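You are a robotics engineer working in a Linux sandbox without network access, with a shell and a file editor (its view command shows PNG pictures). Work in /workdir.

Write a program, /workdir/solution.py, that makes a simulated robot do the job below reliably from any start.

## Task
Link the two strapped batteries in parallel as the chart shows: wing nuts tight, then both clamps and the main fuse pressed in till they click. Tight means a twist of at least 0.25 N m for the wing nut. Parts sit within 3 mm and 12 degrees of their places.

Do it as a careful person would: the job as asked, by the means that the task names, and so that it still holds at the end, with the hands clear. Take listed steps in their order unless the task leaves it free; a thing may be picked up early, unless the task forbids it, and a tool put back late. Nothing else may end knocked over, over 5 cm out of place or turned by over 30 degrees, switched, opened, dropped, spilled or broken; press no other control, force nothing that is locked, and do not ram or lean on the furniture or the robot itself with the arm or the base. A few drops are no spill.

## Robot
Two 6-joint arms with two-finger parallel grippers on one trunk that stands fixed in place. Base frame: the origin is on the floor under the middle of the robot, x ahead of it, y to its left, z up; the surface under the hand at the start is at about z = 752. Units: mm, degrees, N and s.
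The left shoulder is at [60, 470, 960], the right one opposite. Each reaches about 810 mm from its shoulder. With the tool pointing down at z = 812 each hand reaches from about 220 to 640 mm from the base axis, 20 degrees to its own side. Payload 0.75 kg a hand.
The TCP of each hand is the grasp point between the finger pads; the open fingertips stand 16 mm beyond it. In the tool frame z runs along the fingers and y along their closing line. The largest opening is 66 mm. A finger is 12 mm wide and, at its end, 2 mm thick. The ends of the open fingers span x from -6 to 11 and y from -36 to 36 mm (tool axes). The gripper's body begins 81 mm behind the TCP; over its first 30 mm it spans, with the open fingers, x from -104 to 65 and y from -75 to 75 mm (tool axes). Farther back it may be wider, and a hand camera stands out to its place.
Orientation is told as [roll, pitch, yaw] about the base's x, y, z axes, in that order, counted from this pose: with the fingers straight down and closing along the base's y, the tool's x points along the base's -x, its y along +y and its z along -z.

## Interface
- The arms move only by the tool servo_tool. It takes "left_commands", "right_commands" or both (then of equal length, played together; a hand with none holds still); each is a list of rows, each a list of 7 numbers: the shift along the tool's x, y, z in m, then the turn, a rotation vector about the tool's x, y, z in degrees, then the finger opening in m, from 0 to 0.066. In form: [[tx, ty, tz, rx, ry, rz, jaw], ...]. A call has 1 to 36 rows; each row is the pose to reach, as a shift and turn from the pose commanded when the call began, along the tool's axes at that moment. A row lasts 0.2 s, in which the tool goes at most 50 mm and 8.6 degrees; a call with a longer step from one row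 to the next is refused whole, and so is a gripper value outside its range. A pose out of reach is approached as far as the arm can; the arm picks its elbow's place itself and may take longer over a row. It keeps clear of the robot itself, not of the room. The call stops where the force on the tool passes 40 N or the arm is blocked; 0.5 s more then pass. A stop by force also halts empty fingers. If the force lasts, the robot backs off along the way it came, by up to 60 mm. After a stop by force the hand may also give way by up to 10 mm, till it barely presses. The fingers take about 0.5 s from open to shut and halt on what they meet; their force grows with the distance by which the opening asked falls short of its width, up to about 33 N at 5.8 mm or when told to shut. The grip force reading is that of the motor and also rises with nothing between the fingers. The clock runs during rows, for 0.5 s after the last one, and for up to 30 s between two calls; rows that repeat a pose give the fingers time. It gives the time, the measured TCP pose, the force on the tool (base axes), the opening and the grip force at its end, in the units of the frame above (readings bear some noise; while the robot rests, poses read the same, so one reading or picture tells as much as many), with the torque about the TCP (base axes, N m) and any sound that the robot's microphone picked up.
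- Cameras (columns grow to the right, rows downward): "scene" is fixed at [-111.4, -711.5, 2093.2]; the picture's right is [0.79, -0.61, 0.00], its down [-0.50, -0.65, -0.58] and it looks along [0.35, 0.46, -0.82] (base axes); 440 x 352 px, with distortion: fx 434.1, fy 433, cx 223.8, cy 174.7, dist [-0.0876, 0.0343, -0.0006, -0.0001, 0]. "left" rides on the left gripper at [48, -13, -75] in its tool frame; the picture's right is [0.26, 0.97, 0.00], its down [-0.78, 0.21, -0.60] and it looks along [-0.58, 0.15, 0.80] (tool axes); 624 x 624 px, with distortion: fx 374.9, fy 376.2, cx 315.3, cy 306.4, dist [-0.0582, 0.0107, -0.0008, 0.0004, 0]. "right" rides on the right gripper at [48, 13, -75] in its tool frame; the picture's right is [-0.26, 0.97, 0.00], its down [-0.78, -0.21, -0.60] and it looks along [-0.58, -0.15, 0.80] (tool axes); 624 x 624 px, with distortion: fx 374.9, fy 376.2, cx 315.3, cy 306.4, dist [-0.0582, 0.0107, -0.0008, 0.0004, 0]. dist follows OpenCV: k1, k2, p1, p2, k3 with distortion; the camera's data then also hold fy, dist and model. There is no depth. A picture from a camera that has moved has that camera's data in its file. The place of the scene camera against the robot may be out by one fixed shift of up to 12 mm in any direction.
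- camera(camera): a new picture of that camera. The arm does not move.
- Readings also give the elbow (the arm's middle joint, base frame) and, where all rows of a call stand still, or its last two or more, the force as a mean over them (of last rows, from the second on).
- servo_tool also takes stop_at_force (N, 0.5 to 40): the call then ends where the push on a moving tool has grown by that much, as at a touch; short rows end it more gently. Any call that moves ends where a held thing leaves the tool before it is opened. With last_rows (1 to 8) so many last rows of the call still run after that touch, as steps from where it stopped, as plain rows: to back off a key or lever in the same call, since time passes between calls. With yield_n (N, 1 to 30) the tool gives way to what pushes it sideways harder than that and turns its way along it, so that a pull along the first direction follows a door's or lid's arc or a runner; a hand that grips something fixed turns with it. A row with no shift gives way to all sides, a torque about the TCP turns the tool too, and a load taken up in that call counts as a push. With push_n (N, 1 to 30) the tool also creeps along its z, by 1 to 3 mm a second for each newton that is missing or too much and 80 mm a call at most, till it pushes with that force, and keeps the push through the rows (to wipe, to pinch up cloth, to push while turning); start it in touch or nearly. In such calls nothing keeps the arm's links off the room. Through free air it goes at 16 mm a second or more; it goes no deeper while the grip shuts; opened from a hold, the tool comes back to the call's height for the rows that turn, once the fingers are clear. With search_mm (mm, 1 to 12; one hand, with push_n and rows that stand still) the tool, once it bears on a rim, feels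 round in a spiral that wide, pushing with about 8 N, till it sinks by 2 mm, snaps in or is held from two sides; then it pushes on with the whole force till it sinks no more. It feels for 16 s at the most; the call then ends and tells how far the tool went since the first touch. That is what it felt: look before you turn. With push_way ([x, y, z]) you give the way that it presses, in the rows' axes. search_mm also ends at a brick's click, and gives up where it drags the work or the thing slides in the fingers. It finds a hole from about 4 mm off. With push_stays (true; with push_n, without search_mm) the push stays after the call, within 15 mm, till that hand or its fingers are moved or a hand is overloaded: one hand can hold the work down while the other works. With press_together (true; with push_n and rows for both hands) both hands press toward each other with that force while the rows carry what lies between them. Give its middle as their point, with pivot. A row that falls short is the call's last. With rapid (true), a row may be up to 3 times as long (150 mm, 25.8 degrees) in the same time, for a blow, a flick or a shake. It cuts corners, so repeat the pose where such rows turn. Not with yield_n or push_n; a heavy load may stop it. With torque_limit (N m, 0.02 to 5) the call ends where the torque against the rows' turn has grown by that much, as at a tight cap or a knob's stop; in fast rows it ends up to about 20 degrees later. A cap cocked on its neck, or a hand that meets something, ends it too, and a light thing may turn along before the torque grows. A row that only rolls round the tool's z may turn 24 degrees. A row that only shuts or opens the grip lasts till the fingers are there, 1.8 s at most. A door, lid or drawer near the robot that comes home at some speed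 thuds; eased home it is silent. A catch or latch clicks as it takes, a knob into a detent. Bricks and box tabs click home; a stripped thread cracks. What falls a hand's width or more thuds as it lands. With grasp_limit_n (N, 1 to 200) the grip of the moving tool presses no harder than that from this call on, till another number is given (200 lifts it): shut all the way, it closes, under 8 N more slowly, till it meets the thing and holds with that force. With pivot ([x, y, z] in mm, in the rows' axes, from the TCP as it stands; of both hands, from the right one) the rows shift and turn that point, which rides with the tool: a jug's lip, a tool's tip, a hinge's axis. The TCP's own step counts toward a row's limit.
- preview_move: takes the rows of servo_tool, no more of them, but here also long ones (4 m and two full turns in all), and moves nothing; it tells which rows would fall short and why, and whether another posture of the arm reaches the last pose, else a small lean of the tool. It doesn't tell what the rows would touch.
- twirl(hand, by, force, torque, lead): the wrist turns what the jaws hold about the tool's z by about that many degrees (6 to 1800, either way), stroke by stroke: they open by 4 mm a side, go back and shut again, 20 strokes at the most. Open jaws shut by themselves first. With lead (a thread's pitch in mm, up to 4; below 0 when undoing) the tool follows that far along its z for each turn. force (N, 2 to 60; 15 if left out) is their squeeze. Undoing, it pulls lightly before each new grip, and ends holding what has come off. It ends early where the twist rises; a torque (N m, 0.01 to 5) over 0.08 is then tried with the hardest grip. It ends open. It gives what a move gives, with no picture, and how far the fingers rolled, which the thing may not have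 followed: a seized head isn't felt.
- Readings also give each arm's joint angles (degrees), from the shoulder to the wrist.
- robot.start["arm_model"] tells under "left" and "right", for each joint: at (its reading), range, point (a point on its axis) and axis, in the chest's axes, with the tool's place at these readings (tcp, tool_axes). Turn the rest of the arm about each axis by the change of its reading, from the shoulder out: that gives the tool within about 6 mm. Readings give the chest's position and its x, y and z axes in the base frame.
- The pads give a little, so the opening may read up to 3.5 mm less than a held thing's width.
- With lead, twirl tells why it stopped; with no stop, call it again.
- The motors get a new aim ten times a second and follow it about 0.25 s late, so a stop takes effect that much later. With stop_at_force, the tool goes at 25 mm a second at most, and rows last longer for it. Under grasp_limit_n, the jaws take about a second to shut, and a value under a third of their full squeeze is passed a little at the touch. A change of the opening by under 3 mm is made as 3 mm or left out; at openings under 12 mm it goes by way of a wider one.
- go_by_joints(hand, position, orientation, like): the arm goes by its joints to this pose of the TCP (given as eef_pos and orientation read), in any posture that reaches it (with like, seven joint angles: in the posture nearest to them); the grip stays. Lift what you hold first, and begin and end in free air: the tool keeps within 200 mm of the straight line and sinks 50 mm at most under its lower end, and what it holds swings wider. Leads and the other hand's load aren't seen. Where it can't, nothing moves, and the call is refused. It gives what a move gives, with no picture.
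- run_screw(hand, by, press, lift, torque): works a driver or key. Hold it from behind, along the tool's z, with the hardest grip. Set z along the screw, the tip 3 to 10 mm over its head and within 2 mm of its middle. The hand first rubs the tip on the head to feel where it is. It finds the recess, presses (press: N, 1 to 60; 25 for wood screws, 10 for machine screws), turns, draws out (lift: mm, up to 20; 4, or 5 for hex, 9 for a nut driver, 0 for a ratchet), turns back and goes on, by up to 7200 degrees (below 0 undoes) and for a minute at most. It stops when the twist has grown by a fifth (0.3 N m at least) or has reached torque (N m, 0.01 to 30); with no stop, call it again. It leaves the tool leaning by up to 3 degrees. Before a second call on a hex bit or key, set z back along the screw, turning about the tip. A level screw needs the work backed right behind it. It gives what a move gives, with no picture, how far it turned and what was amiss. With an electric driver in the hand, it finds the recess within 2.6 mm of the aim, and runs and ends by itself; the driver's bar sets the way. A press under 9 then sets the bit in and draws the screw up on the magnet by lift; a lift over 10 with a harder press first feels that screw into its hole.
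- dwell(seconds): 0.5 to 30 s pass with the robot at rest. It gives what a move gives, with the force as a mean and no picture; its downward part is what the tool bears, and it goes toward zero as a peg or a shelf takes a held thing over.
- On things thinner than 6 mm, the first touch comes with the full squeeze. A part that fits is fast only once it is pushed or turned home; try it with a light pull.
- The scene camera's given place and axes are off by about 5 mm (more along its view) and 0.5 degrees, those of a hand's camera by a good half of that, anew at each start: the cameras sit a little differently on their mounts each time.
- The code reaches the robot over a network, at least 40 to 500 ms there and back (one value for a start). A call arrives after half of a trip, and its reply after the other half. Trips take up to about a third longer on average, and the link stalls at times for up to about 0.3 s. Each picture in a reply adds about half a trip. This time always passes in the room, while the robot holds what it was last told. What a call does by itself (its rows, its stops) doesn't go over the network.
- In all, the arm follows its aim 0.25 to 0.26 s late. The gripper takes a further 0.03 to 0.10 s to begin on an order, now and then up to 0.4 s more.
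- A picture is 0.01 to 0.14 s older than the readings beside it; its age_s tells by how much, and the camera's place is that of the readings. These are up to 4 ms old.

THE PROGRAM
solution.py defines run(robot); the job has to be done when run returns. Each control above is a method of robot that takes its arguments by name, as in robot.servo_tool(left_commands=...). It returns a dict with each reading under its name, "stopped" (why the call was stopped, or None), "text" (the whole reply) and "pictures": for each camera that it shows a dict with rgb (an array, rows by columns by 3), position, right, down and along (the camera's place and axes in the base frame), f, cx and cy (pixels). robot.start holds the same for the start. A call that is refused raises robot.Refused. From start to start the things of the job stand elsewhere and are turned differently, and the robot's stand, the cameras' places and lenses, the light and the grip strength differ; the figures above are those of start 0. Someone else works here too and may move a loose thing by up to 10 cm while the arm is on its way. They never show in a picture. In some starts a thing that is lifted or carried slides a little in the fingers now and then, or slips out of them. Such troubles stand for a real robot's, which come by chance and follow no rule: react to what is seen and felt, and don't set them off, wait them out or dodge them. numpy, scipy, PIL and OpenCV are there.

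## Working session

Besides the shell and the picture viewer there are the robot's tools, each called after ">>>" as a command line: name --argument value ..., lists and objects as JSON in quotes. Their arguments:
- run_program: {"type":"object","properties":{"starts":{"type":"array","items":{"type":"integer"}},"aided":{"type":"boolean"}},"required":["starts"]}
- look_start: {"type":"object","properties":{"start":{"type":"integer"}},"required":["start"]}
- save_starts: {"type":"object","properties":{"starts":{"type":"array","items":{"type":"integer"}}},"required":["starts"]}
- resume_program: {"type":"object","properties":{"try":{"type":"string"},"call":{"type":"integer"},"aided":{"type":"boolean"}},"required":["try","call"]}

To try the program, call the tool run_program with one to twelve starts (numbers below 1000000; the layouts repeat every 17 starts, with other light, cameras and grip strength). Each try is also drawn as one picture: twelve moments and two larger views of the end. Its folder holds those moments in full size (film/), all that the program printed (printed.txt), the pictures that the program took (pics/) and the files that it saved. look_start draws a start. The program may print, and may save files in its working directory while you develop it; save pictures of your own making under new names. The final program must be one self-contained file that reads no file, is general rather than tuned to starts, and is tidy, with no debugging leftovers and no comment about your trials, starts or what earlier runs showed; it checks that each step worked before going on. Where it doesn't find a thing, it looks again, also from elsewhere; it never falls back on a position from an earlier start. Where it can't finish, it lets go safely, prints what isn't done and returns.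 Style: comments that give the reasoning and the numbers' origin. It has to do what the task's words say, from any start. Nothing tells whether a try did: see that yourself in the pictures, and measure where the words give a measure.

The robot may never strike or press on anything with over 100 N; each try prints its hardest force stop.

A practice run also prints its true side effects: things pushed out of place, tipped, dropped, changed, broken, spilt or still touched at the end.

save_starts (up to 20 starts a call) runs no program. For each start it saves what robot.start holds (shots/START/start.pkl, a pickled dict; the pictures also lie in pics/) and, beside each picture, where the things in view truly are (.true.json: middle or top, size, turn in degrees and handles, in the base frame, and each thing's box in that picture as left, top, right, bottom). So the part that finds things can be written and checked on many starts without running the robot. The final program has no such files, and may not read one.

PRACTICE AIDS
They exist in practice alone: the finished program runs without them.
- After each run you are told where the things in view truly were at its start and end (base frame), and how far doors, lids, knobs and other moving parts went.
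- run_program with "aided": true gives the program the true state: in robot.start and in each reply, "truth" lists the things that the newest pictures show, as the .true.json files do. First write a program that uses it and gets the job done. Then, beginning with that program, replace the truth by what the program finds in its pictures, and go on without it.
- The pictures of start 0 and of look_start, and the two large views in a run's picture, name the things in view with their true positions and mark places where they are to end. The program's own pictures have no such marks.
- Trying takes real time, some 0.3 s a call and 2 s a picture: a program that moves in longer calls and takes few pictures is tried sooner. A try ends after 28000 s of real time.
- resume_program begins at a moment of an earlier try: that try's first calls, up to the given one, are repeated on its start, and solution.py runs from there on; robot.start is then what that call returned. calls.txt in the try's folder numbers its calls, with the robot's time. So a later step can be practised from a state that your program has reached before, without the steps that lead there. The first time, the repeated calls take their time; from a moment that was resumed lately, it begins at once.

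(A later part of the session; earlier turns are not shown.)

>>> run_program --starts '[241,242,243,244,245,246,247,248,249,250,251,252]'

```text
start 241: the program ran to its end; ended at 1635 s after 1115 calls; force stops 7, the hardest at 52 N; side effects: none; picture: runs/070_start241/film.png
truly, at the start (base frame, mm): red ring lug middle [303.0, -359.0, 746.0], turned -119.0 degrees; red ring lug middle [299.0, -522.0, 746.0], turned 116.0 degrees; black ring lug middle [354.0, 440.0, 746.0], turned -64.0 degrees; black ring lug middle [349.0, 277.0, 746.0], turned 60.0 degrees; wing nut middle [435.0, -404.0, 751.0], turned -18.0 degrees; wing nut middle [482.0, -343.0, 751.0], turned 18.0 degrees; red push-on clamp middle [674.0, -619.0, 752.0], turned -176.0 degrees; wing nut middle [402.0, 182.0, 751.0], turned -1.0 degrees; wing nut middle [317.0, 214.0, 751.0], turned 18.0 degrees; black push-on clamp middle [648.0, 418.0, 752.0], turned 3.0 degrees; main fuse middle [608.0, 357.0, 759.0], turned 4.0 degrees; red link middle [275.0, -440.0, 745.0]
truly, at the end (base frame, mm): red ring lug middle [326.0, 2.0, 929.0], turned -117.0 degrees; red ring lug middle [327.0, -162.0, 929.0], turned 117.0 degrees; black ring lug middle [615.0, 1.0, 929.0], turned -62.0 degrees; black ring lug middle [614.0, -162.0, 929.0], turned 61.0 degrees; wing nut middle [335.0, -180.0, 937.0], turned 107.0 degrees; wing nut middle [605.0, -180.0, 937.0], turned -137.0 degrees; red push-on clamp middle [395.0, -194.0, 935.0], turned -88.0 degrees; wing nut middle [605.0, 20.0, 937.0], turned 30.0 degrees; wing nut middle [335.0, 20.0, 937.0], turned -3.0 degrees; black push-on clamp middle [544.0, 34.0, 935.0], turned -88.0 degrees; main fuse middle [675.0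, -394.0, 779.0], turned -90.0 degrees; red link middle [301.0, -80.0, 928.0]; red feed middle [467.0, -349.0, 817.0]; black feed middle [543.0, 189.0, 841.0]; black link middle [640.0, -81.0, 928.0]
Trouble with the nut on the right - stud: the right hand is caught.
Trouble with the nut on the right - stud: the right hand is caught.
The right hand is not clear yet: the right hand is caught.
The right hand is not clear yet: the right arm was stopped: stopped in row 3 (right hand): the force on the tool passed its limit at 47 N (the readings are from after the stop); the commanded pose is now the measured one.
All done.

start 242: the program ran to its end; ended at 1463 s after 1048 calls; force stops 0; side effects: none; picture: runs/070_start242/film.png
truly, at the start (base frame, mm): red ring lug middle [371.0, -254.0, 746.0], turned -123.0 degrees; red ring lug middle [357.0, -417.0, 746.0], turned 113.0 degrees; black ring lug middle [352.0, 489.0, 746.0], turned -61.0 degrees; black ring lug middle [354.0, 325.0, 746.0], turned 63.0 degrees; wing nut middle [472.0, -232.0, 751.0], turned -17.0 degrees; wing nut middle [533.0, -205.0, 751.0], turned 19.0 degrees; red push-on clamp middle [708.0, -445.0, 752.0], turned -174.0 degrees; wing nut middle [462.0, 331.0, 751.0], turned 15.0 degrees; wing nut middle [433.0, 444.0, 751.0], turned -8.0 degrees; main fuse middle [626.0, 444.0, 759.0], turned 3.0 degrees; black link middle [379.0, 407.0, 745.0]; red link middle [338.0, -333.0, 745.0]
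truly, at the end (base frame, mm): red ring lug middle [376.0, -12.0, 929.0], turned 117.0 degrees; black ring lug middle [664.0, 152.0, 929.0], turned -62.0 degrees; black ring lug middle [664.0, -12.0, 929.0], turned 62.0 degrees; wing nut middle [385.0, -30.0, 937.0], turned 115.0 degrees; wing nut middle [655.0, -30.0, 937.0], turned -69.0 degrees; red push-on clamp middle [445.0, -44.0, 935.0], turned -89.0 degrees; wing nut middle [385.0, 170.0, 937.0], turned 1.0 degrees; wing nut middle [655.0, 170.0, 937.0], turned -141.0 degrees; black push-on clamp middle [595.0, 184.0, 935.0], turned -91.0 degrees; main fuse middle [725.0, -244.0, 779.0], turned -90.0 degrees; red link middle [351.0, 70.0, 928.0]; red feed middle [518.0, -197.0, 817.0]; black feed middle [596.0, 341.0, 842.0]; black link middle [689.0, 70.0, 928.0]
All done.

start 243: the program ran to its end; ended at 1678 s after 1009 calls; force stops 0; side effects: none; picture: runs/070_start243/film.png
truly, at the start (base frame, mm): red ring lug middle [274.0, -265.0, 746.0], turned -111.0 degrees; red ring lug middle [293.0, -427.0, 746.0], turned 125.0 degrees; black ring lug middle [296.0, 502.0, 746.0], turned -71.0 degrees; black ring lug middle [272.0, 341.0, 746.0], turned 53.0 degrees; wing nut middle [396.0, -261.0, 751.0], turned 7.0 degrees; wing nut middle [449.0, -179.0, 751.0], turned -19.0 degrees; red push-on clamp middle [601.0, -466.0, 752.0], turned -178.0 degrees; wing nut middle [343.0, 395.0, 751.0], turned 19.0 degrees; wing nut middle [381.0, 432.0, 751.0], turned 0.0 degrees
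truly, at the end (base frame, mm): red ring lug middle [276.0, 152.0, 929.0], turned -117.0 degrees; red ring lug middle [276.0, -12.0, 929.0], turned 117.0 degrees; black ring lug middle [564.0, 152.0, 929.0], turned -63.0 degrees; black ring lug middle [564.0, -12.0, 929.0], turned 62.0 degrees; wing nut middle [555.0, -30.0, 937.0], turned -60.0 degrees; wing nut middle [285.0, -30.0, 937.0], turned -62.0 degrees; red push-on clamp middle [345.0, -44.0, 935.0], turned -89.0 degrees; wing nut middle [285.0, 170.0, 937.0], turned -174.0 degrees; wing nut middle [555.0, 170.0, 937.0], turned -177.0 degrees; black push-on clamp middle [495.0, 184.0, 935.0], turned -89.0 degrees; main fuse middle [625.0, -244.0, 779.0], turned -90.0 degrees; red link middle [251.0, 70.0, 928.0]; red feed middle [416.0, -196.0, 816.0]; black feed middle [491.0, 337.0, 839.0]; black link middle [589.0, 70.0, 928.0]
All done.

start 244: the program ran to its end; ended at 1505 s after 993 calls; force stops 0; side effects: none; picture: runs/070_start244/film.png
truly, at the start (base frame, mm): red ring lug middle [298.0, -217.0, 746.0], turned -125.0 degrees; red ring lug middle [277.0, -379.0, 746.0], turned 111.0 degrees; black ring lug middle [313.0, 536.0, 746.0], turned -81.0 degrees; black ring lug middle [260.0, 381.0, 746.0], turned 43.0 degrees; wing nut middle [478.0, -213.0, 751.0], turned 28.0 degrees; wing nut middle [377.0, -204.0, 751.0], turned 51.0 degrees; red push-on clamp middle [653.0, -460.0, 752.0], turned 173.0 degrees; wing nut middle [352.0, 398.0, 751.0], turned -22.0 degrees; wing nut middle [495.0, 429.0, 751.0], turned 25.0 degrees; black push-on clamp middle [585.0, 598.0, 752.0], turned -8.0 degrees; main fuse middle [575.0, 496.0, 759.0], turned 11.0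 degrees; black link middle [311.0, 450.0, 745.0]; red link middle [262.0, -295.0, 745.0]; black feed middle [493.0, 489.0, 745.0]
truly, at the end (base frame, mm): red ring lug middle [276.0, 152.0, 929.0], turned -117.0 degrees; red ring lug middle [276.0, -12.0, 929.0], turned 117.0 degrees; black ring lug middle [564.0, 151.0, 929.0], turned -62.0 degrees; black ring lug middle [564.0, -12.0, 929.0], turned 62.0 degrees; wing nut middle [285.0, -30.0, 937.0], turned 130.0 degrees; wing nut middle [555.0, -30.0, 937.0], turned -69.0 degrees; red push-on clamp middle [345.0, -44.0, 935.0], turned -89.0 degrees; wing nut middle [555.0, 170.0, 937.0], turned -147.0 degrees; wing nut middle [285.0, 170.0, 937.0], turned -173.0 degrees; black push-on clamp middle [495.0, 184.0, 935.0], turned -90.0 degrees; main fuse middle [625.0, -244.0, 779.0], turned 90.0 degrees; red link middle [251.0, 70.0, 928.0]; red feed middle [424.0, -205.0, 822.0]; black feed middle [491.0, 340.0, 841.0]; black link middle [589.0, 70.0, 928.0]
All done.

start 245: the program ran to its end; ended at 1514 s after 986 calls; force stops 0; side effects: none; picture: runs/070_start245/film.png
truly, at the start (base frame, mm): red ring lug middle [271.0, -277.0, 746.0], turned -107.0 degrees; red ring lug middle [302.0, -438.0, 746.0], turned 129.0 degrees; black ring lug middle [258.0, 510.0, 746.0], turned -53.0 degrees; black ring lug middle [282.0, 349.0, 746.0], turned 71.0 degrees; wing nut middle [353.0, -237.0, 751.0], turned -18.0 degrees; wing nut middle [341.0, -288.0, 751.0], turned -15.0 degrees; red push-on clamp middle [620.0, -440.0, 752.0], turned 178.0 degrees; wing nut middle [340.0, 327.0, 751.0], turned -13.0 degrees; black push-on clamp middle [621.0, 562.0, 752.0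], turned 1.0 degrees; main fuse middle [566.0, 501.0, 759.0], turned 3.0 degrees; black link middle [296.0, 433.0, 745.0]; black feed middle [503.0, 470.0, 745.0]
truly, at the end (base frame, mm): red ring lug middle [276.0, 152.0, 929.0], turned -117.0 degrees; red ring lug middle [277.0, -12.0, 929.0], turned 117.0 degrees; black ring lug middle [564.0, 152.0, 929.0], turned -62.0 degrees; black ring lug middle [564.0, -12.0, 929.0], turned 62.0 degrees; wing nut middle [285.0, -30.0, 937.0], turned -56.0 degrees; wing nut middle [555.0, -30.0, 937.0], turned 114.0 degrees; red push-on clamp middle [345.0, -44.0, 935.0], turned -89.0 degrees; wing nut middle [555.0, 170.0, 937.0], turned 33.0 degrees; wing nut middle [285.0, 170.0, 937.0], turned -177.0 degrees; black push-on clamp middle [495.0, 184.0, 935.0], turned -90.0 degrees; main fuse middle [625.0, -244.0, 779.0], turned -90.0 degrees; red link middle [251.0, 70.0, 928.0]; red feed middle [421.0, -200.0, 820.0]; black feed middle [498.0, 342.0, 842.0]; black link middle [589.0, 70.0, 928.0]
All done.

start 246: the program ran to its end; ended at 1807 s after 1047 calls; force stops 0; side effects: none; picture: runs/070_start246/film.png
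truly, at the start (base frame, mm): red ring lug middle [321.0, -178.0, 746.0], turned -128.0 degrees; red ring lug middle [294.0, -339.0, 746.0], turned 108.0 degrees; black ring lug middle [321.0, 599.0, 746.0], turned -68.0 degrees; black ring lug middle [305.0, 437.0, 746.0], turned 56.0 degrees; wing nut middle [492.0, -154.0, 751.0], turned -34.0 degrees; wing nut middle [350.0, -274.0, 751.0], turned 39.0 degrees; red push-on clamp middle [652.0, -398.0, 752.0], turned -178.0 degrees; wing nut middle [392.0, 384.0, 751.0], turned -20.0 degrees; wing nut middle [455.0, 451.0, 751.0], turned 27.0 degrees; black push-on clamp middle [643.0, 611.0, 752.0], turned 6.0 degrees; main fuse middle [626.0, 544.0, 759.0], turned -6.0 degrees
truly, at the end (base frame, mm): red ring lug middle [326.0, 38.0, 929.0], turned 118.0 degrees; black ring lug middle [614.0, 202.0, 929.0], turned -63.0 degrees; black ring lug middle [614.0, 38.0, 929.0], turned 62.0 degrees; wing nut middle [335.0, 20.0, 937.0], turned -57.0 degrees; wing nut middle [605.0, 20.0, 937.0], turned -65.0 degrees; red push-on clamp middle [395.0, 6.0, 935.0], turned -90.0 degrees; wing nut middle [605.0, 220.0, 937.0], turned 39.0 degrees; black push-on clamp middle [545.0, 234.0, 935.0], turned -90.0 degrees; main fuse middle [675.0, -194.0, 779.0], turned -90.0 degrees; red link middle [301.0, 120.0, 928.0]; red feed middle [467.0, -145.0, 816.0]; black feed middle [545.0, 388.0, 841.0]; black link middle [639.0, 120.0, 928.0]
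All done.

start 247: the program ran to its end; ended at 1759 s after 1022 calls; force stops 0; side effects: none; picture: runs/070_start247/film.png
truly, at the start (base frame, mm): red ring lug middle [283.0, -250.0, 746.0], turned -123.0 degrees; red ring lug middle [269.0, -413.0, 746.0], turned 113.0 degrees; black ring lug middle [273.0, 515.0, 746.0], turned -67.0 degrees; black ring lug middle [260.0, 352.0, 746.0], turned 57.0 degrees; wing nut middle [346.0, -251.0, 751.0], turned 5.0 degrees; wing nut middle [464.0, -189.0, 751.0], turned -18.0 degrees; red push-on clamp middle [607.0, -436.0, 752.0], turned -176.0 degrees; wing nut middle [371.0, 344.0, 751.0], turned 14.0 degrees; wing nut middle [419.0, 396.0, 751.0], turned -8.0 degrees; black push-on clamp middle [597.0, 587.0, 752.0], turned -3.0 degrees; main fuse middle [560.0, 477.0, 759.0], turned 4.0 degrees; red link middle [251.0, -329.0, 745.0]
truly, at the end (base frame, mm): red ring lug middle [277.0, -12.0, 929.0], turned 117.0 degrees; black ring lug middle [564.0, 152.0, 929.0], turned -63.0 degrees; black ring lug middle [564.0, -12.0, 929.0], turned 62.0 degrees; wing nut middle [555.0, -30.0, 937.0], turned -67.0 degrees; wing nut middle [285.0, -30.0, 937.0], turned -71.0 degrees; red push-on clamp middle [345.0, -44.0, 935.0], turned -89.0 degrees; wing nut middle [555.0, 170.0, 937.0], turned 35.0 degrees; black push-on clamp middle [496.0, 184.0, 935.0], turned -92.0 degrees; main fuse middle [625.0, -244.0, 779.0], turned -90.0 degrees; red link middle [251.0, 70.0, 928.0]; red feed middle [419.0, -198.0, 818.0]; black feed middle [496.0, 342.0, 841.0]; black link middle [589.0, 70.0, 928.0]
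All done.

start 248: the program ran to its end; ended at 1571 s after 1060 calls; force stops 0; side effects: none; picture: runs/070_start248/film.png
truly, at the start (base frame, mm): red ring lug middle [366.0, -229.0, 746.0], turned -102.0 degrees; red ring lug middle [410.0, -386.0, 746.0], turned 133.0 degrees; black ring lug middle [319.0, 562.0, 746.0], turned -49.0 degrees; black ring lug middle [355.0, 402.0, 746.0], turned 75.0 degrees; wing nut middle [310.0, -131.0, 751.0], turned 24.0 degrees; wing nut middle [518.0, -154.0, 751.0], turned 48.0 degrees; red push-on clamp middle [666.0, -359.0, 752.0], turned -172.0 degrees; wing nut middle [453.0, 360.0, 751.0], turned 18.0 degrees; wing nut middle [426.0, 440.0, 751.0], turned -4.0 degrees; black push-on clamp middle [623.0, 625.0, 752.0], turned 3.0 degrees; main fuse middle [553.0, 396.0, 759.0], turned 15.0 degrees; black link middle [362.0, 488.0, 745.0]; fuse rest middle [554.0, 395.0, 746.0], turned 15.0 degrees; red link middle [363.0, -314.0, 745.0]
truly, at the end (base frame, mm): red ring lug middle [326.0, 202.0, 929.0], turned -117.0 degrees; red ring lug middle [326.0, 38.0, 929.0], turned 118.0 degrees; black ring lug middle [614.0, 201.0, 929.0], turned -62.0 degrees; black ring lug middle [614.0, 38.0, 929.0], turned 62.0 degrees; wing nut middle [605.0, 20.0, 937.0], turned -65.0 degrees; wing nut middle [335.0, 20.0, 937.0], turned -60.0 degrees; red push-on clamp middle [395.0, 6.0, 935.0], turned -88.0 degrees; wing nut middle [335.0, 220.0, 937.0], turned -14.0 degrees; wing nut middle [605.0, 220.0, 937.0], turned 34.0 degrees; black push-on clamp middle [545.0, 234.0, 935.0], turned -89.0 degrees; main fuse middle [675.0, -194.0, 779.0], turned 90.0 degrees; red link middle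 [301.0, 120.0, 928.0]; red feed middle [472.0, -149.0, 822.0]; black feed middle [541.0, 386.0, 841.0]; fuse rest middle [553.0, 395.0, 746.0], turned 15.0 degrees; black link middle [640.0, 119.0, 928.0]
All done.

start 249: the program ran to its end; ended at 2036 s after 1217 calls; force stops 0; side effects: none; picture: runs/070_start249/film.png
truly, at the start (base frame, mm): red ring lug middle [316.0, -365.0, 746.0], turned -113.0 degrees; red ring lug middle [331.0, -527.0, 746.0], turned 123.0 degrees; black ring lug middle [391.0, 412.0, 746.0], turned -86.0 degrees; black ring lug middle [326.0, 262.0, 746.0], turned 39.0 degrees; wing nut middle [436.0, -362.0, 751.0], turned -28.0 degrees; wing nut middle [532.0, -468.0, 751.0], turned 22.0 degrees; red push-on clamp middle [676.0, -544.0, 752.0], turned 174.0 degrees; wing nut middle [290.0, 196.0, 751.0], turned -27.0 degrees; wing nut middle [348.0, 169.0, 751.0], turned 45.0 degrees; black push-on clamp middle [619.0, 450.0, 752.0], turned 6.0 degrees; main fuse middle [608.0, 349.0, 759.0], turned 1.0 degrees; red link middle [298.0, -448.0, 745.0]; black link middle [382.0, 326.0, 745.0]
truly, at the end (base frame, mm): red ring lug middle [326.0, 2.0, 929.0], turned -117.0 degrees; red ring lug middle [326.0, -162.0, 929.0], turned 117.0 degrees; black ring lug middle [614.0, 2.0, 929.0], turned -63.0 degrees; black ring lug middle [614.0, -162.0, 929.0], turned 63.0 degrees; wing nut middle [335.0, -180.0, 937.0], turned 100.0 degrees; wing nut middle [605.0, -180.0, 937.0], turned -86.0 degrees; red push-on clamp middle [395.0, -194.0, 935.0], turned -90.0 degrees; wing nut middle [605.0, 20.0, 937.0], turned 30.0 degrees; wing nut middle [335.0, 20.0, 937.0], turned -10.0 degrees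; black push-on clamp middle [545.0, 34.0, 935.0], turned -89.0 degrees; main fuse middle [675.0, -395.0, 779.0], turned -90.0 degrees; red link middle [301.0, -80.0, 928.0]; red feed middle [475.0, -349.0, 822.0]; black feed middle [541.0, 189.0, 840.0]; black link middle [639.0, -80.0, 928.0]
Trouble with the black link: the black lug would not go over its stud.
All done.

start 250: the program ran to its end; ended at 1643 s after 984 calls; force stops 0; side effects: none; picture: runs/070_start250/film.png
truly, at the start (base frame, mm): red ring lug middle [298.0, -245.0, 746.0], turned -109.0 degrees; red ring lug middle [324.0, -406.0, 746.0], turned 127.0 degrees; black ring lug middle [324.0, 440.0, 746.0], turned -58.0 degrees; black ring lug middle [336.0, 277.0, 746.0], turned 66.0 degrees; wing nut middle [529.0, -317.0, 751.0], turned 6.0 degrees; wing nut middle [490.0, -239.0, 751.0], turned -19.0 degrees; red push-on clamp middle [677.0, -481.0, 752.0], turned -175.0 degrees; wing nut middle [433.0, 329.0, 751.0], turned 26.0 degrees; wing nut middle [533.0, 439.0, 751.0], turned -20.0 degrees; black push-on clamp middle [616.0, 487.0, 752.0], turned -2.0 degrees; main fuse middle [564.0, 285.0, 759.0], turned 5.0 degrees; black link middle [356.0, 360.0, 745.0]; red link middle [286.0, -330.0, 745.0]; fuse rest middle [564.0, 283.0, 746.0], turned 5.0 degrees
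truly, at the end (base frame, mm): red ring lug middle [326.0, 102.0, 929.0], turned -117.0 degrees; red ring lug middle [326.0, -62.0, 929.0], turned 118.0 degrees; black ring lug middle [614.0, 102.0, 929.0], turned -63.0 degrees; black ring lug middle [614.0, -62.0, 929.0], turned 62.0 degrees; wing nut middle [605.0, -80.0, 937.0], turned -73.0 degrees; wing nut middle [335.0, -80.0, 937.0], turned -70.0 degrees; red push-on clamp middle [395.0, -94.0, 935.0], turned -90.0 degrees; wing nut middle [335.0, 120.0, 937.0], turned -177.0 degrees; wing nut middle [605.0, 120.0, 937.0], turned 38.0 degrees; black push-on clamp middle [545.0, 134.0, 935.0], turned -88.0 degrees; main fuse middle [675.0, -294.0, 779.0], turned 90.0 degrees; red link middle [301.0, 20.0, 928.0]; red feed middle [469.0, -248.0, 817.0]; black feed middle [539.0, 280.0, 839.0]; black link middle [639.0, 20.0, 928.0]; fuse rest middle [564.0, 281.0, 746.0], turned 5.0 degrees
All done.

start 251: the program ran to its end; ended at 1762 s after 997 calls; force stops 0; side effects: none; picture: runs/070_start251/film.png
truly, at the start (base frame, mm): red ring lug middle [296.0, -269.0, 746.0], turned -120.0 degrees; red ring lug middle [291.0, -432.0, 746.0], turned 116.0 degrees; black ring lug middle [362.0, 480.0, 746.0], turned -77.0 degrees; black ring lug middle [321.0, 322.0, 746.0], turned 47.0 degrees; wing nut middle [524.0, -259.0, 751.0], turned 31.0 degrees; wing nut middle [547.0, -357.0, 751.0], turned 3.0 degrees; red push-on clamp middle [646.0, -479.0, 752.0], turned -179.0 degrees; wing nut middle [390.0, 361.0, 751.0], turned -6.0 degrees; wing nut middle [466.0, 295.0, 751.0], turned -19.0 degrees; black push-on clamp middle [651.0, 551.0, 752.0], turned 0.0 degrees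; main fuse middle [656.0, 441.0, 759.0], turned 5.0 degrees; red link middle [268.0, -350.0, 745.0]; black link middle [367.0, 394.0, 745.0]
truly, at the end (base frame, mm): red ring lug middle [326.0, 102.0, 929.0], turned -117.0 degrees; red ring lug middle [326.0, -62.0, 929.0], turned 117.0 degrees; black ring lug middle [614.0, 102.0, 929.0], turned -63.0 degrees; black ring lug middle [614.0, -62.0, 929.0], turned 63.0 degrees; wing nut middle [335.0, -80.0, 937.0], turned 114.0 degrees; wing nut middle [605.0, -80.0, 937.0], turned -75.0 degrees; red push-on clamp middle [395.0, -94.0, 935.0], turned -89.0 degrees; wing nut middle [605.0, 120.0, 937.0], turned 33.0 degrees; wing nut middle [335.0, 120.0, 937.0], turned -178.0 degrees; black push-on clamp middle [545.0, 134.0, 935.0], turned -90.0 degrees; main fuse middle [675.0, -294.0, 779.0], turned -90.0 degrees; red link middle [301.0, 20.0, 928.0]; red feed middle [469.0, -247.0, 819.0]; black feed middle [545.0, 294.0, 842.0]; black link middle [639.0, 20.0, 928.0]
All done.

start 252: the program ran to its end; ended at 1466 s after 1035 calls; force stops 0; side effects: none; picture: runs/070_start252/film.png
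truly, at the start (base frame, mm): red ring lug middle [332.0, -189.0, 746.0], turned -106.0 degrees; red ring lug middle [366.0, -349.0, 746.0], turned 130.0 degrees; black ring lug middle [311.0, 579.0, 746.0], turned -52.0 degrees; black ring lug middle [340.0, 418.0, 746.0], turned 72.0 degrees; wing nut middle [389.0, -151.0, 751.0], turned 22.0 degrees; wing nut middle [450.0, -172.0, 751.0], turned 13.0 degrees; red push-on clamp middle [686.0, -364.0, 752.0], turned 174.0 degrees; wing nut middle [480.0, 425.0, 751.0], turned 22.0 degrees; wing nut middle [423.0, 476.0, 751.0], turned -5.0 degrees; black push-on clamp middle [606.0, 629.0, 752.0], turned -6.0 degrees; main fuse middle [569.0, 535.0, 759.0], turned -8.0 degrees; black link middle [351.0, 503.0, 745.0]; red link middle [324.0, -274.0, 745.0]; black feed middle [527.0, 523.0, 745.0]; fuse rest middle [568.0, 533.0, 746.0], turned -8.0 degrees
truly, at the end (base frame, mm): red ring lug middle [326.0, 202.0, 929.0], turned -117.0 degrees; red ring lug middle [326.0, 38.0, 929.0], turned 117.0 degrees; black ring lug middle [615.0, 201.0, 929.0], turned -62.0 degrees; black ring lug middle [615.0, 37.0, 929.0], turned 62.0 degrees; wing nut middle [605.0, 20.0, 937.0], turned -83.0 degrees; wing nut middle [335.0, 20.0, 937.0], turned -61.0 degrees; red push-on clamp middle [395.0, 6.0, 935.0], turned -89.0 degrees; wing nut middle [335.0, 220.0, 937.0], turned -155.0 degrees; wing nut middle [605.0, 220.0, 937.0], turned 41.0 degrees; black push-on clamp middle [545.0, 234.0, 935.0], turned -89.0 degrees; main fuse middle [675.0, -194.0, 780.0], turned -90.0 degrees; red link middle [301.0, 120.0, 928.0]; red feed middle [475.0, -151.0, 823.0]; black feed middle [536.0, 381.0, 839.0]; black link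 middle [641.0, 119.0, 928.0]
All done.
```

```bash
cd /workdir; ls runs/070_start241 | head; grep -n -i "stop\|force" runs/070_start241/calls.txt | grep -i -v "stop_at_force" | head -40
```

```text
calls.txt
film
film.png
pics
printed.txt
solution.py
```

View /workdir/runs/070_start241/film.png

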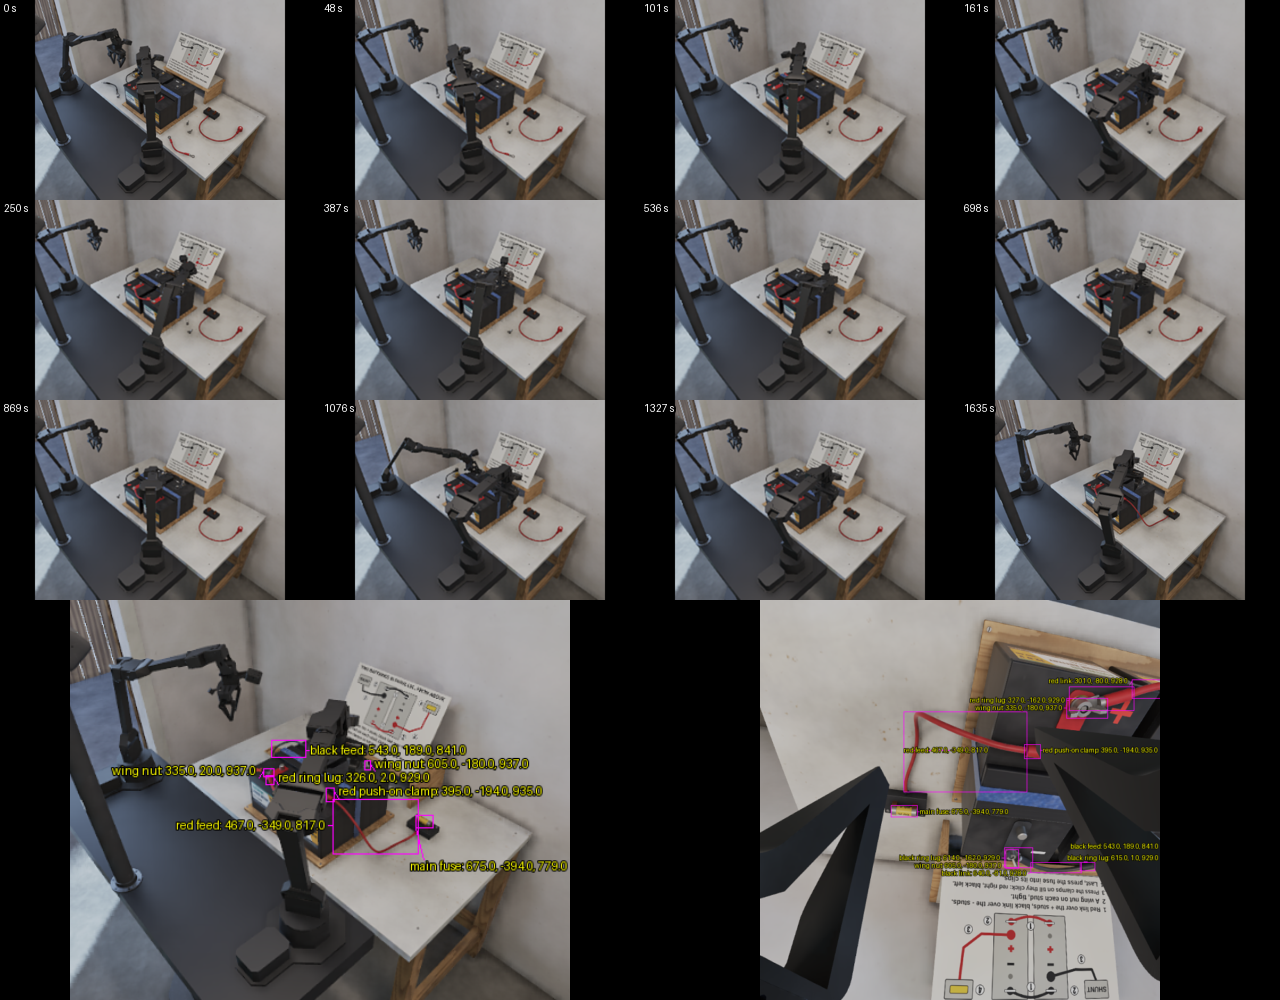

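View /workdir/runs/070_start246/film.png

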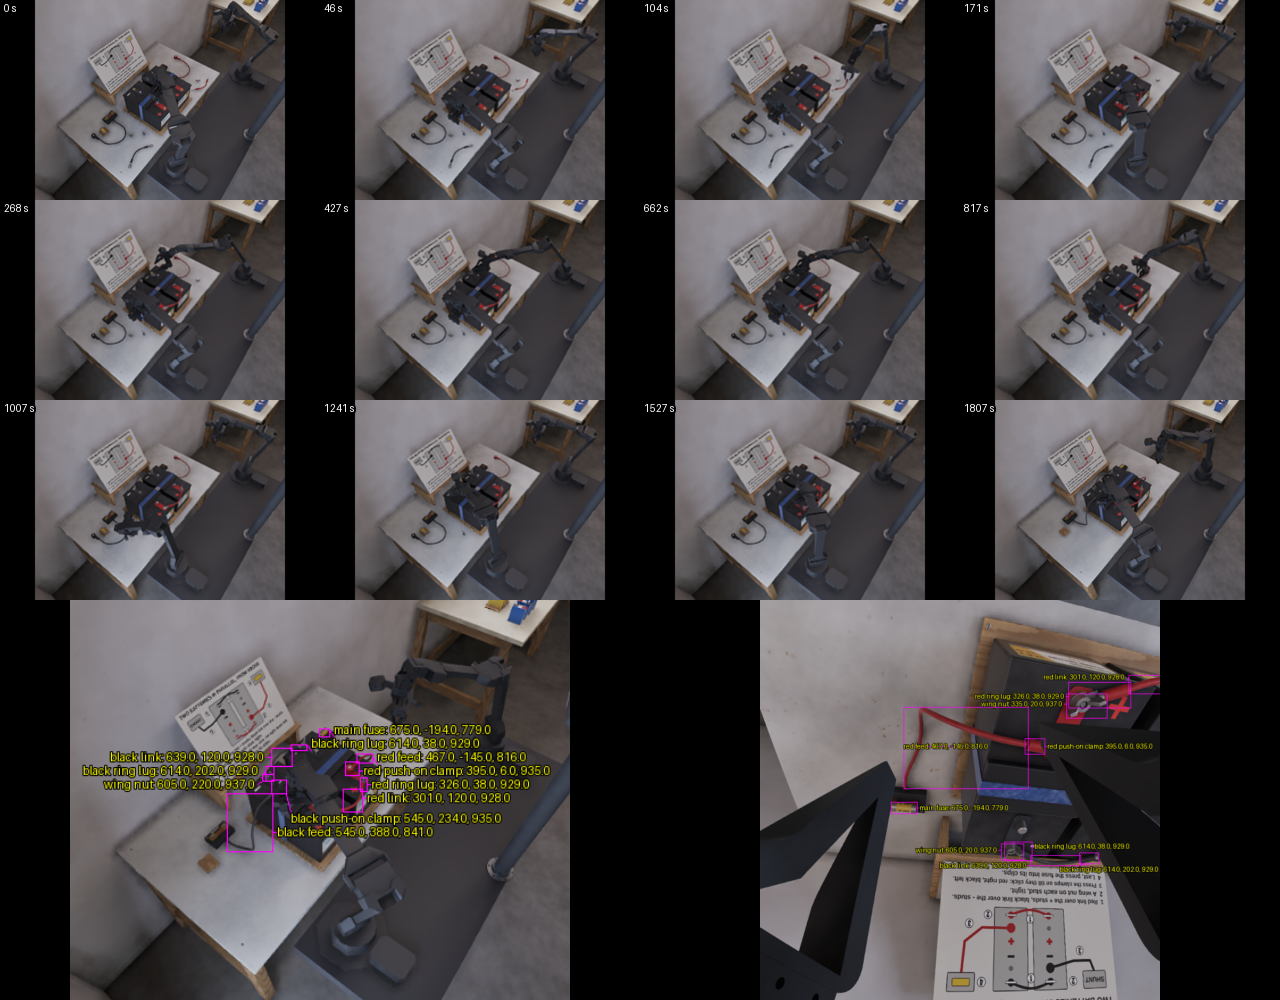

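```bash
cd /workdir && head -3 runs/070_start241/calls.txt | cut -c1-300; sed -n 150,480p runs/070_start241/calls.txt | cut -c1-170 | grep -v "camera\|preview" | head -230 | tail -190; grep -n "is caught" -B14 -A6 solution.py
```

```text
1 2.6 s servo_tool
2 4.3 s servo_tool
3 5.4 s dwell
201 288.6 s servo_tool
202 289.8 s dwell
204 291.4 s servo_tool
205 292.5 s dwell
207 294.4 s servo_tool
208 295.9 s servo_tool
209 297.1 s servo_tool
210 298.3 s dwell
212 303.6 s servo_tool
213 304.4 s servo_tool
214 305.5 s dwell
216 306.9 s servo_tool
217 307.8 s servo_tool
218 310.4 s servo_tool
219 311.5 s dwell
221 313.8 s servo_tool
222 314.6 s servo_tool
223 315.5 s servo_tool
224 316.3 s servo_tool
225 317.1 s servo_tool
226 318.1 s servo_tool
227 319.2 s servo_tool
228 320.3 s servo_tool
229 321.8 s servo_tool
230 322.9 s dwell
232 325.4 s servo_tool
233 326.5 s dwell
235 328.2 s servo_tool
236 329.4 s servo_tool
237 331.5 s servo_tool
238 332.6 s dwell
240 337.3 s servo_tool
241 338.5 s dwell
243 340.9 s servo_tool
244 342.1 s dwell
246 344.1 s servo_tool
247 345.0 s servo_tool
248 346.6 s servo_tool
249 348.6 s servo_tool
250 349.7 s dwell
252 354.5 s servo_tool
253 355.6 s dwell
255 358.7 s servo_tool
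256 359.8 s dwell
258 362.1 s servo_tool
259 364.0 s servo_tool
260 365.8 s servo_tool
261 366.9 s dwell
263 371.7 s servo_tool
264 372.8 s dwell
266 374.7 s servo_tool
267 375.9 s servo_tool
268 379.7 s servo_tool
269 380.8 s dwell
271 383.4 s servo_tool
272 384.6 s dwell
274 386.7 s servo_tool
275 388.4 s servo_tool
276 390.2 s servo_tool
277 391.3 s dwell
279 396.3 s servo_tool
280 397.4 s dwell
282 399.9 s servo_tool
283 401.0 s dwell
285 403.1 s servo_tool
286 404.8 s servo_tool
287 406.6 s servo_tool
288 407.7 s dwell
290 412.5 s servo_tool
291 413.6 s dwell
293 416.2 s servo_tool
294 417.3 s dwell
296 419.5 s servo_tool
297 421.1 s servo_tool
298 423.0 s servo_tool
299 424.1 s dwell
301 428.7 s servo_tool
302 429.8 s dwell
304 432.4 s servo_tool
305 433.5 s dwell
307 435.7 s servo_tool
308 437.3 s servo_tool
309 439.1 s servo_tool
310 440.3 s dwell
312 445.0 s servo_tool
313 446.1 s dwell
315 448.7 s servo_tool
316 449.8 s dwell
318 454.7 s servo_tool
319 455.8 s dwell
321 458.3 s servo_tool
322 459.5 s dwell
324 464.3 s servo_tool
325 465.4 s dwell
327 467.9 s servo_tool
328 469.1 s dwell
330 473.9 s servo_tool
331 475.1 s dwell
333 478.0 s servo_tool
334 479.2 s dwell
336 481.3 s servo_tool
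337 482.9 s servo_tool
338 485.5 s servo_tool
339 486.6 s dwell
341 491.4 s servo_tool
342 492.5 s dwell
344 495.7 s servo_tool
345 496.8 s dwell
347 498.9 s servo_tool
348 500.5 s servo_tool
349 502.9 s servo_tool
350 504.1 s dwell
352 508.8 s servo_tool
353 509.9 s dwell
355 511.8 s servo_tool
356 513.0 s servo_tool
357 516.6 s servo_tool
358 517.8 s dwell
360 521.0 s servo_tool
361 522.1 s dwell
363 524.4 s servo_tool
364 525.8 s servo_tool
365 528.3 s servo_tool
366 529.4 s dwell
368 531.7 s servo_tool
369 533.3 s servo_tool
370 534.9 s servo_tool
371 535.7 s servo_tool
372 536.6 s servo_tool
373 538.4 s servo_tool
374 542.0 s servo_tool
375 543.1 s servo_tool
376 544.3 s servo_tool
377 545.3 s servo_tool
378 546.5 s dwell
380 547.9 s servo_tool
381 549.1 s servo_tool
382 551.9 s servo_tool
383 553.0 s dwell
385 555.0 s servo_tool
386 556.2 s servo_tool
387 557.7 s servo_tool
388 559.2 s servo_tool
389 563.0 s servo_tool
390 564.0 s servo_tool
391 565.2 s servo_tool
392 566.4 s servo_tool
393 567.5 s dwell
395 569.1 s servo_tool
396 570.4 s servo_tool
397 573.0 s servo_tool
398 574.2 s dwell
400 576.2 s servo_tool
401 577.2 s servo_tool
402 578.7 s servo_tool
403 579.8 s servo_tool
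404 581.4 s servo_tool
405 585.0 s servo_tool
406 586.0 s servo_tool
407 587.3 s servo_tool
408 588.9 s servo_tool
409 590.0 s dwell
411 591.4 s servo_tool
412 592.6 s servo_tool
413 595.4 s servo_tool
414 596.5 s dwell
416 598.5 s servo_tool
417 599.5 s servo_tool
418 601.0 s servo_tool
419 602.0 s servo_tool
420 602.9 s servo_tool
421 604.4 s servo_tool
422 608.0 s servo_tool
423 609.0 s servo_tool
424 610.2 s servo_tool
425 611.3 s servo_tool
426 612.5 s servo_tool
427 613.6 s servo_tool
428 614.8 s servo_tool
429 616.0 s servo_tool
430 617.1 s servo_tool
431 618.4 s servo_tool
432 620.8 s servo_tool
433 622.5 s servo_tool
434 623.3 s servo_tool
435 626.4 s servo_tool
436 629.4 s servo_tool
437 630.5 s dwell
439 632.8 s servo_tool
440 633.9 s dwell
1345-        lift = Z * max(height, 0) - arm.tool[:3, 2] * [1, 1, 0] * np.clip(height, 0, 30) * drawing
1346-        # A stretched arm leans the hand, and draws in only once the fingertips are over what stands behind them.
1347-        freed, target = (self.leaned(arm, tool, at(tool, FINGERTIP))
1348-                         for tool in (shifted(arm.tool, lift * 14 / max(height, 14)), shifted(arm.tool, lift)))
1349-        target = self.within_reach(arm, target)
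1350-        for _ in range(4):
1351-            arm.go(*([freed] if arm.tool[2, 3] < freed[2, 3] - 6 else []), target, speed=12)
1352-            if arm.tool[2, 3] > target[2, 3] - 6:
1353-                return
1354-            arm.doubt = 1.0
1355-            if norm(arm.force[:2]) > 12 and arm not in self.sources:
1356-                # Friction holds a finger that is pressed against something: give way to the push.
1357-                arm.go(shifted(arm.tool, 6 * unit(arm.force * [1, 1, 0])), jaw=arm.opening - 4, speed=12)
1358-        if arm.tool[2, 3] < target[2, 3] - 0.6 * height - 6:
1359:            raise Trouble(f"the {arm.hand} hand is caught")
1360-
1361-    def travel(self, arm, target, jaw=None, speed=36.0, height=TRAVEL_HEIGHT):
1362-        """Goes straight to a pose if the way is open, else up, across and down."""
1363-        way_there = interpolated(arm.aim, target, 15, 8)
1364-        tips = at(inv(self.bank), [at(tool, FINGERTIP) for tool in way_there])
1365-        low = (abs(tips[:, :2]) < OBSTACLES[1, 1, :2] + 40).all(1) & (tips[:, 2] < height - 25)
```

```bash
cd /workdir; ls dev
```

```text
__pycache__
all.py
ba.py
banks.pkl
banks.py
base0.py
build.py
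c.sh
cam0.py
cock.py
drop.py
drops.py
e1.py
e10.py
e11.py
e12.py
e13.py
e14.py
e15.py
e16.py
e17.py
e18.py
e19.py
e2.py
e20.py
e21.py
e22.py
e23.py
e24.py
e25.py
e26.py
e27.py
e28.py
e29.py
e3.py
e30.py
e4.py
e5.py
e6.py
e7.py
e8.py
e9.py
e_tmp.py
ed.py
final_056.py
final_059.py
final_070.py
fit1.py
fr.py
fr2.py
fr3.py
fr4.py
fr5.py
fr6.py
g_batt.pkl
g_batt.py
g_fing.py
g_parts.py
g_parts2.py
harness.py
jl.py
kin0.py
layouts.py
lib.py
lint.py
mont.py
moved.py
o.sh
ortho.py
pics.py
s.sh
sfm.py
show.py
src_046
src_048
src_050
src_052
src_054
src_056
src_057
src_058
t10.py
t11.py
t12.py
t13.py
t14.py
t15.py
t16.py
t17.py
t18.py
t19.py
t2.py
t20.py
t21.py
t22.py
t23.py
t24.py
t25.py
t26.py
t27.py
t3.py
t4.py
t5.py
t6.py
t60.py
t61.py
t62.py
t7.py
t70.py
t71.py
t72.py
t73.py
t74.py
t75.py
t76.py
t8.py
t80.py
t9.py
t_first.py
tl.py
topple.py
use.sh
wrench.py
x.py
```

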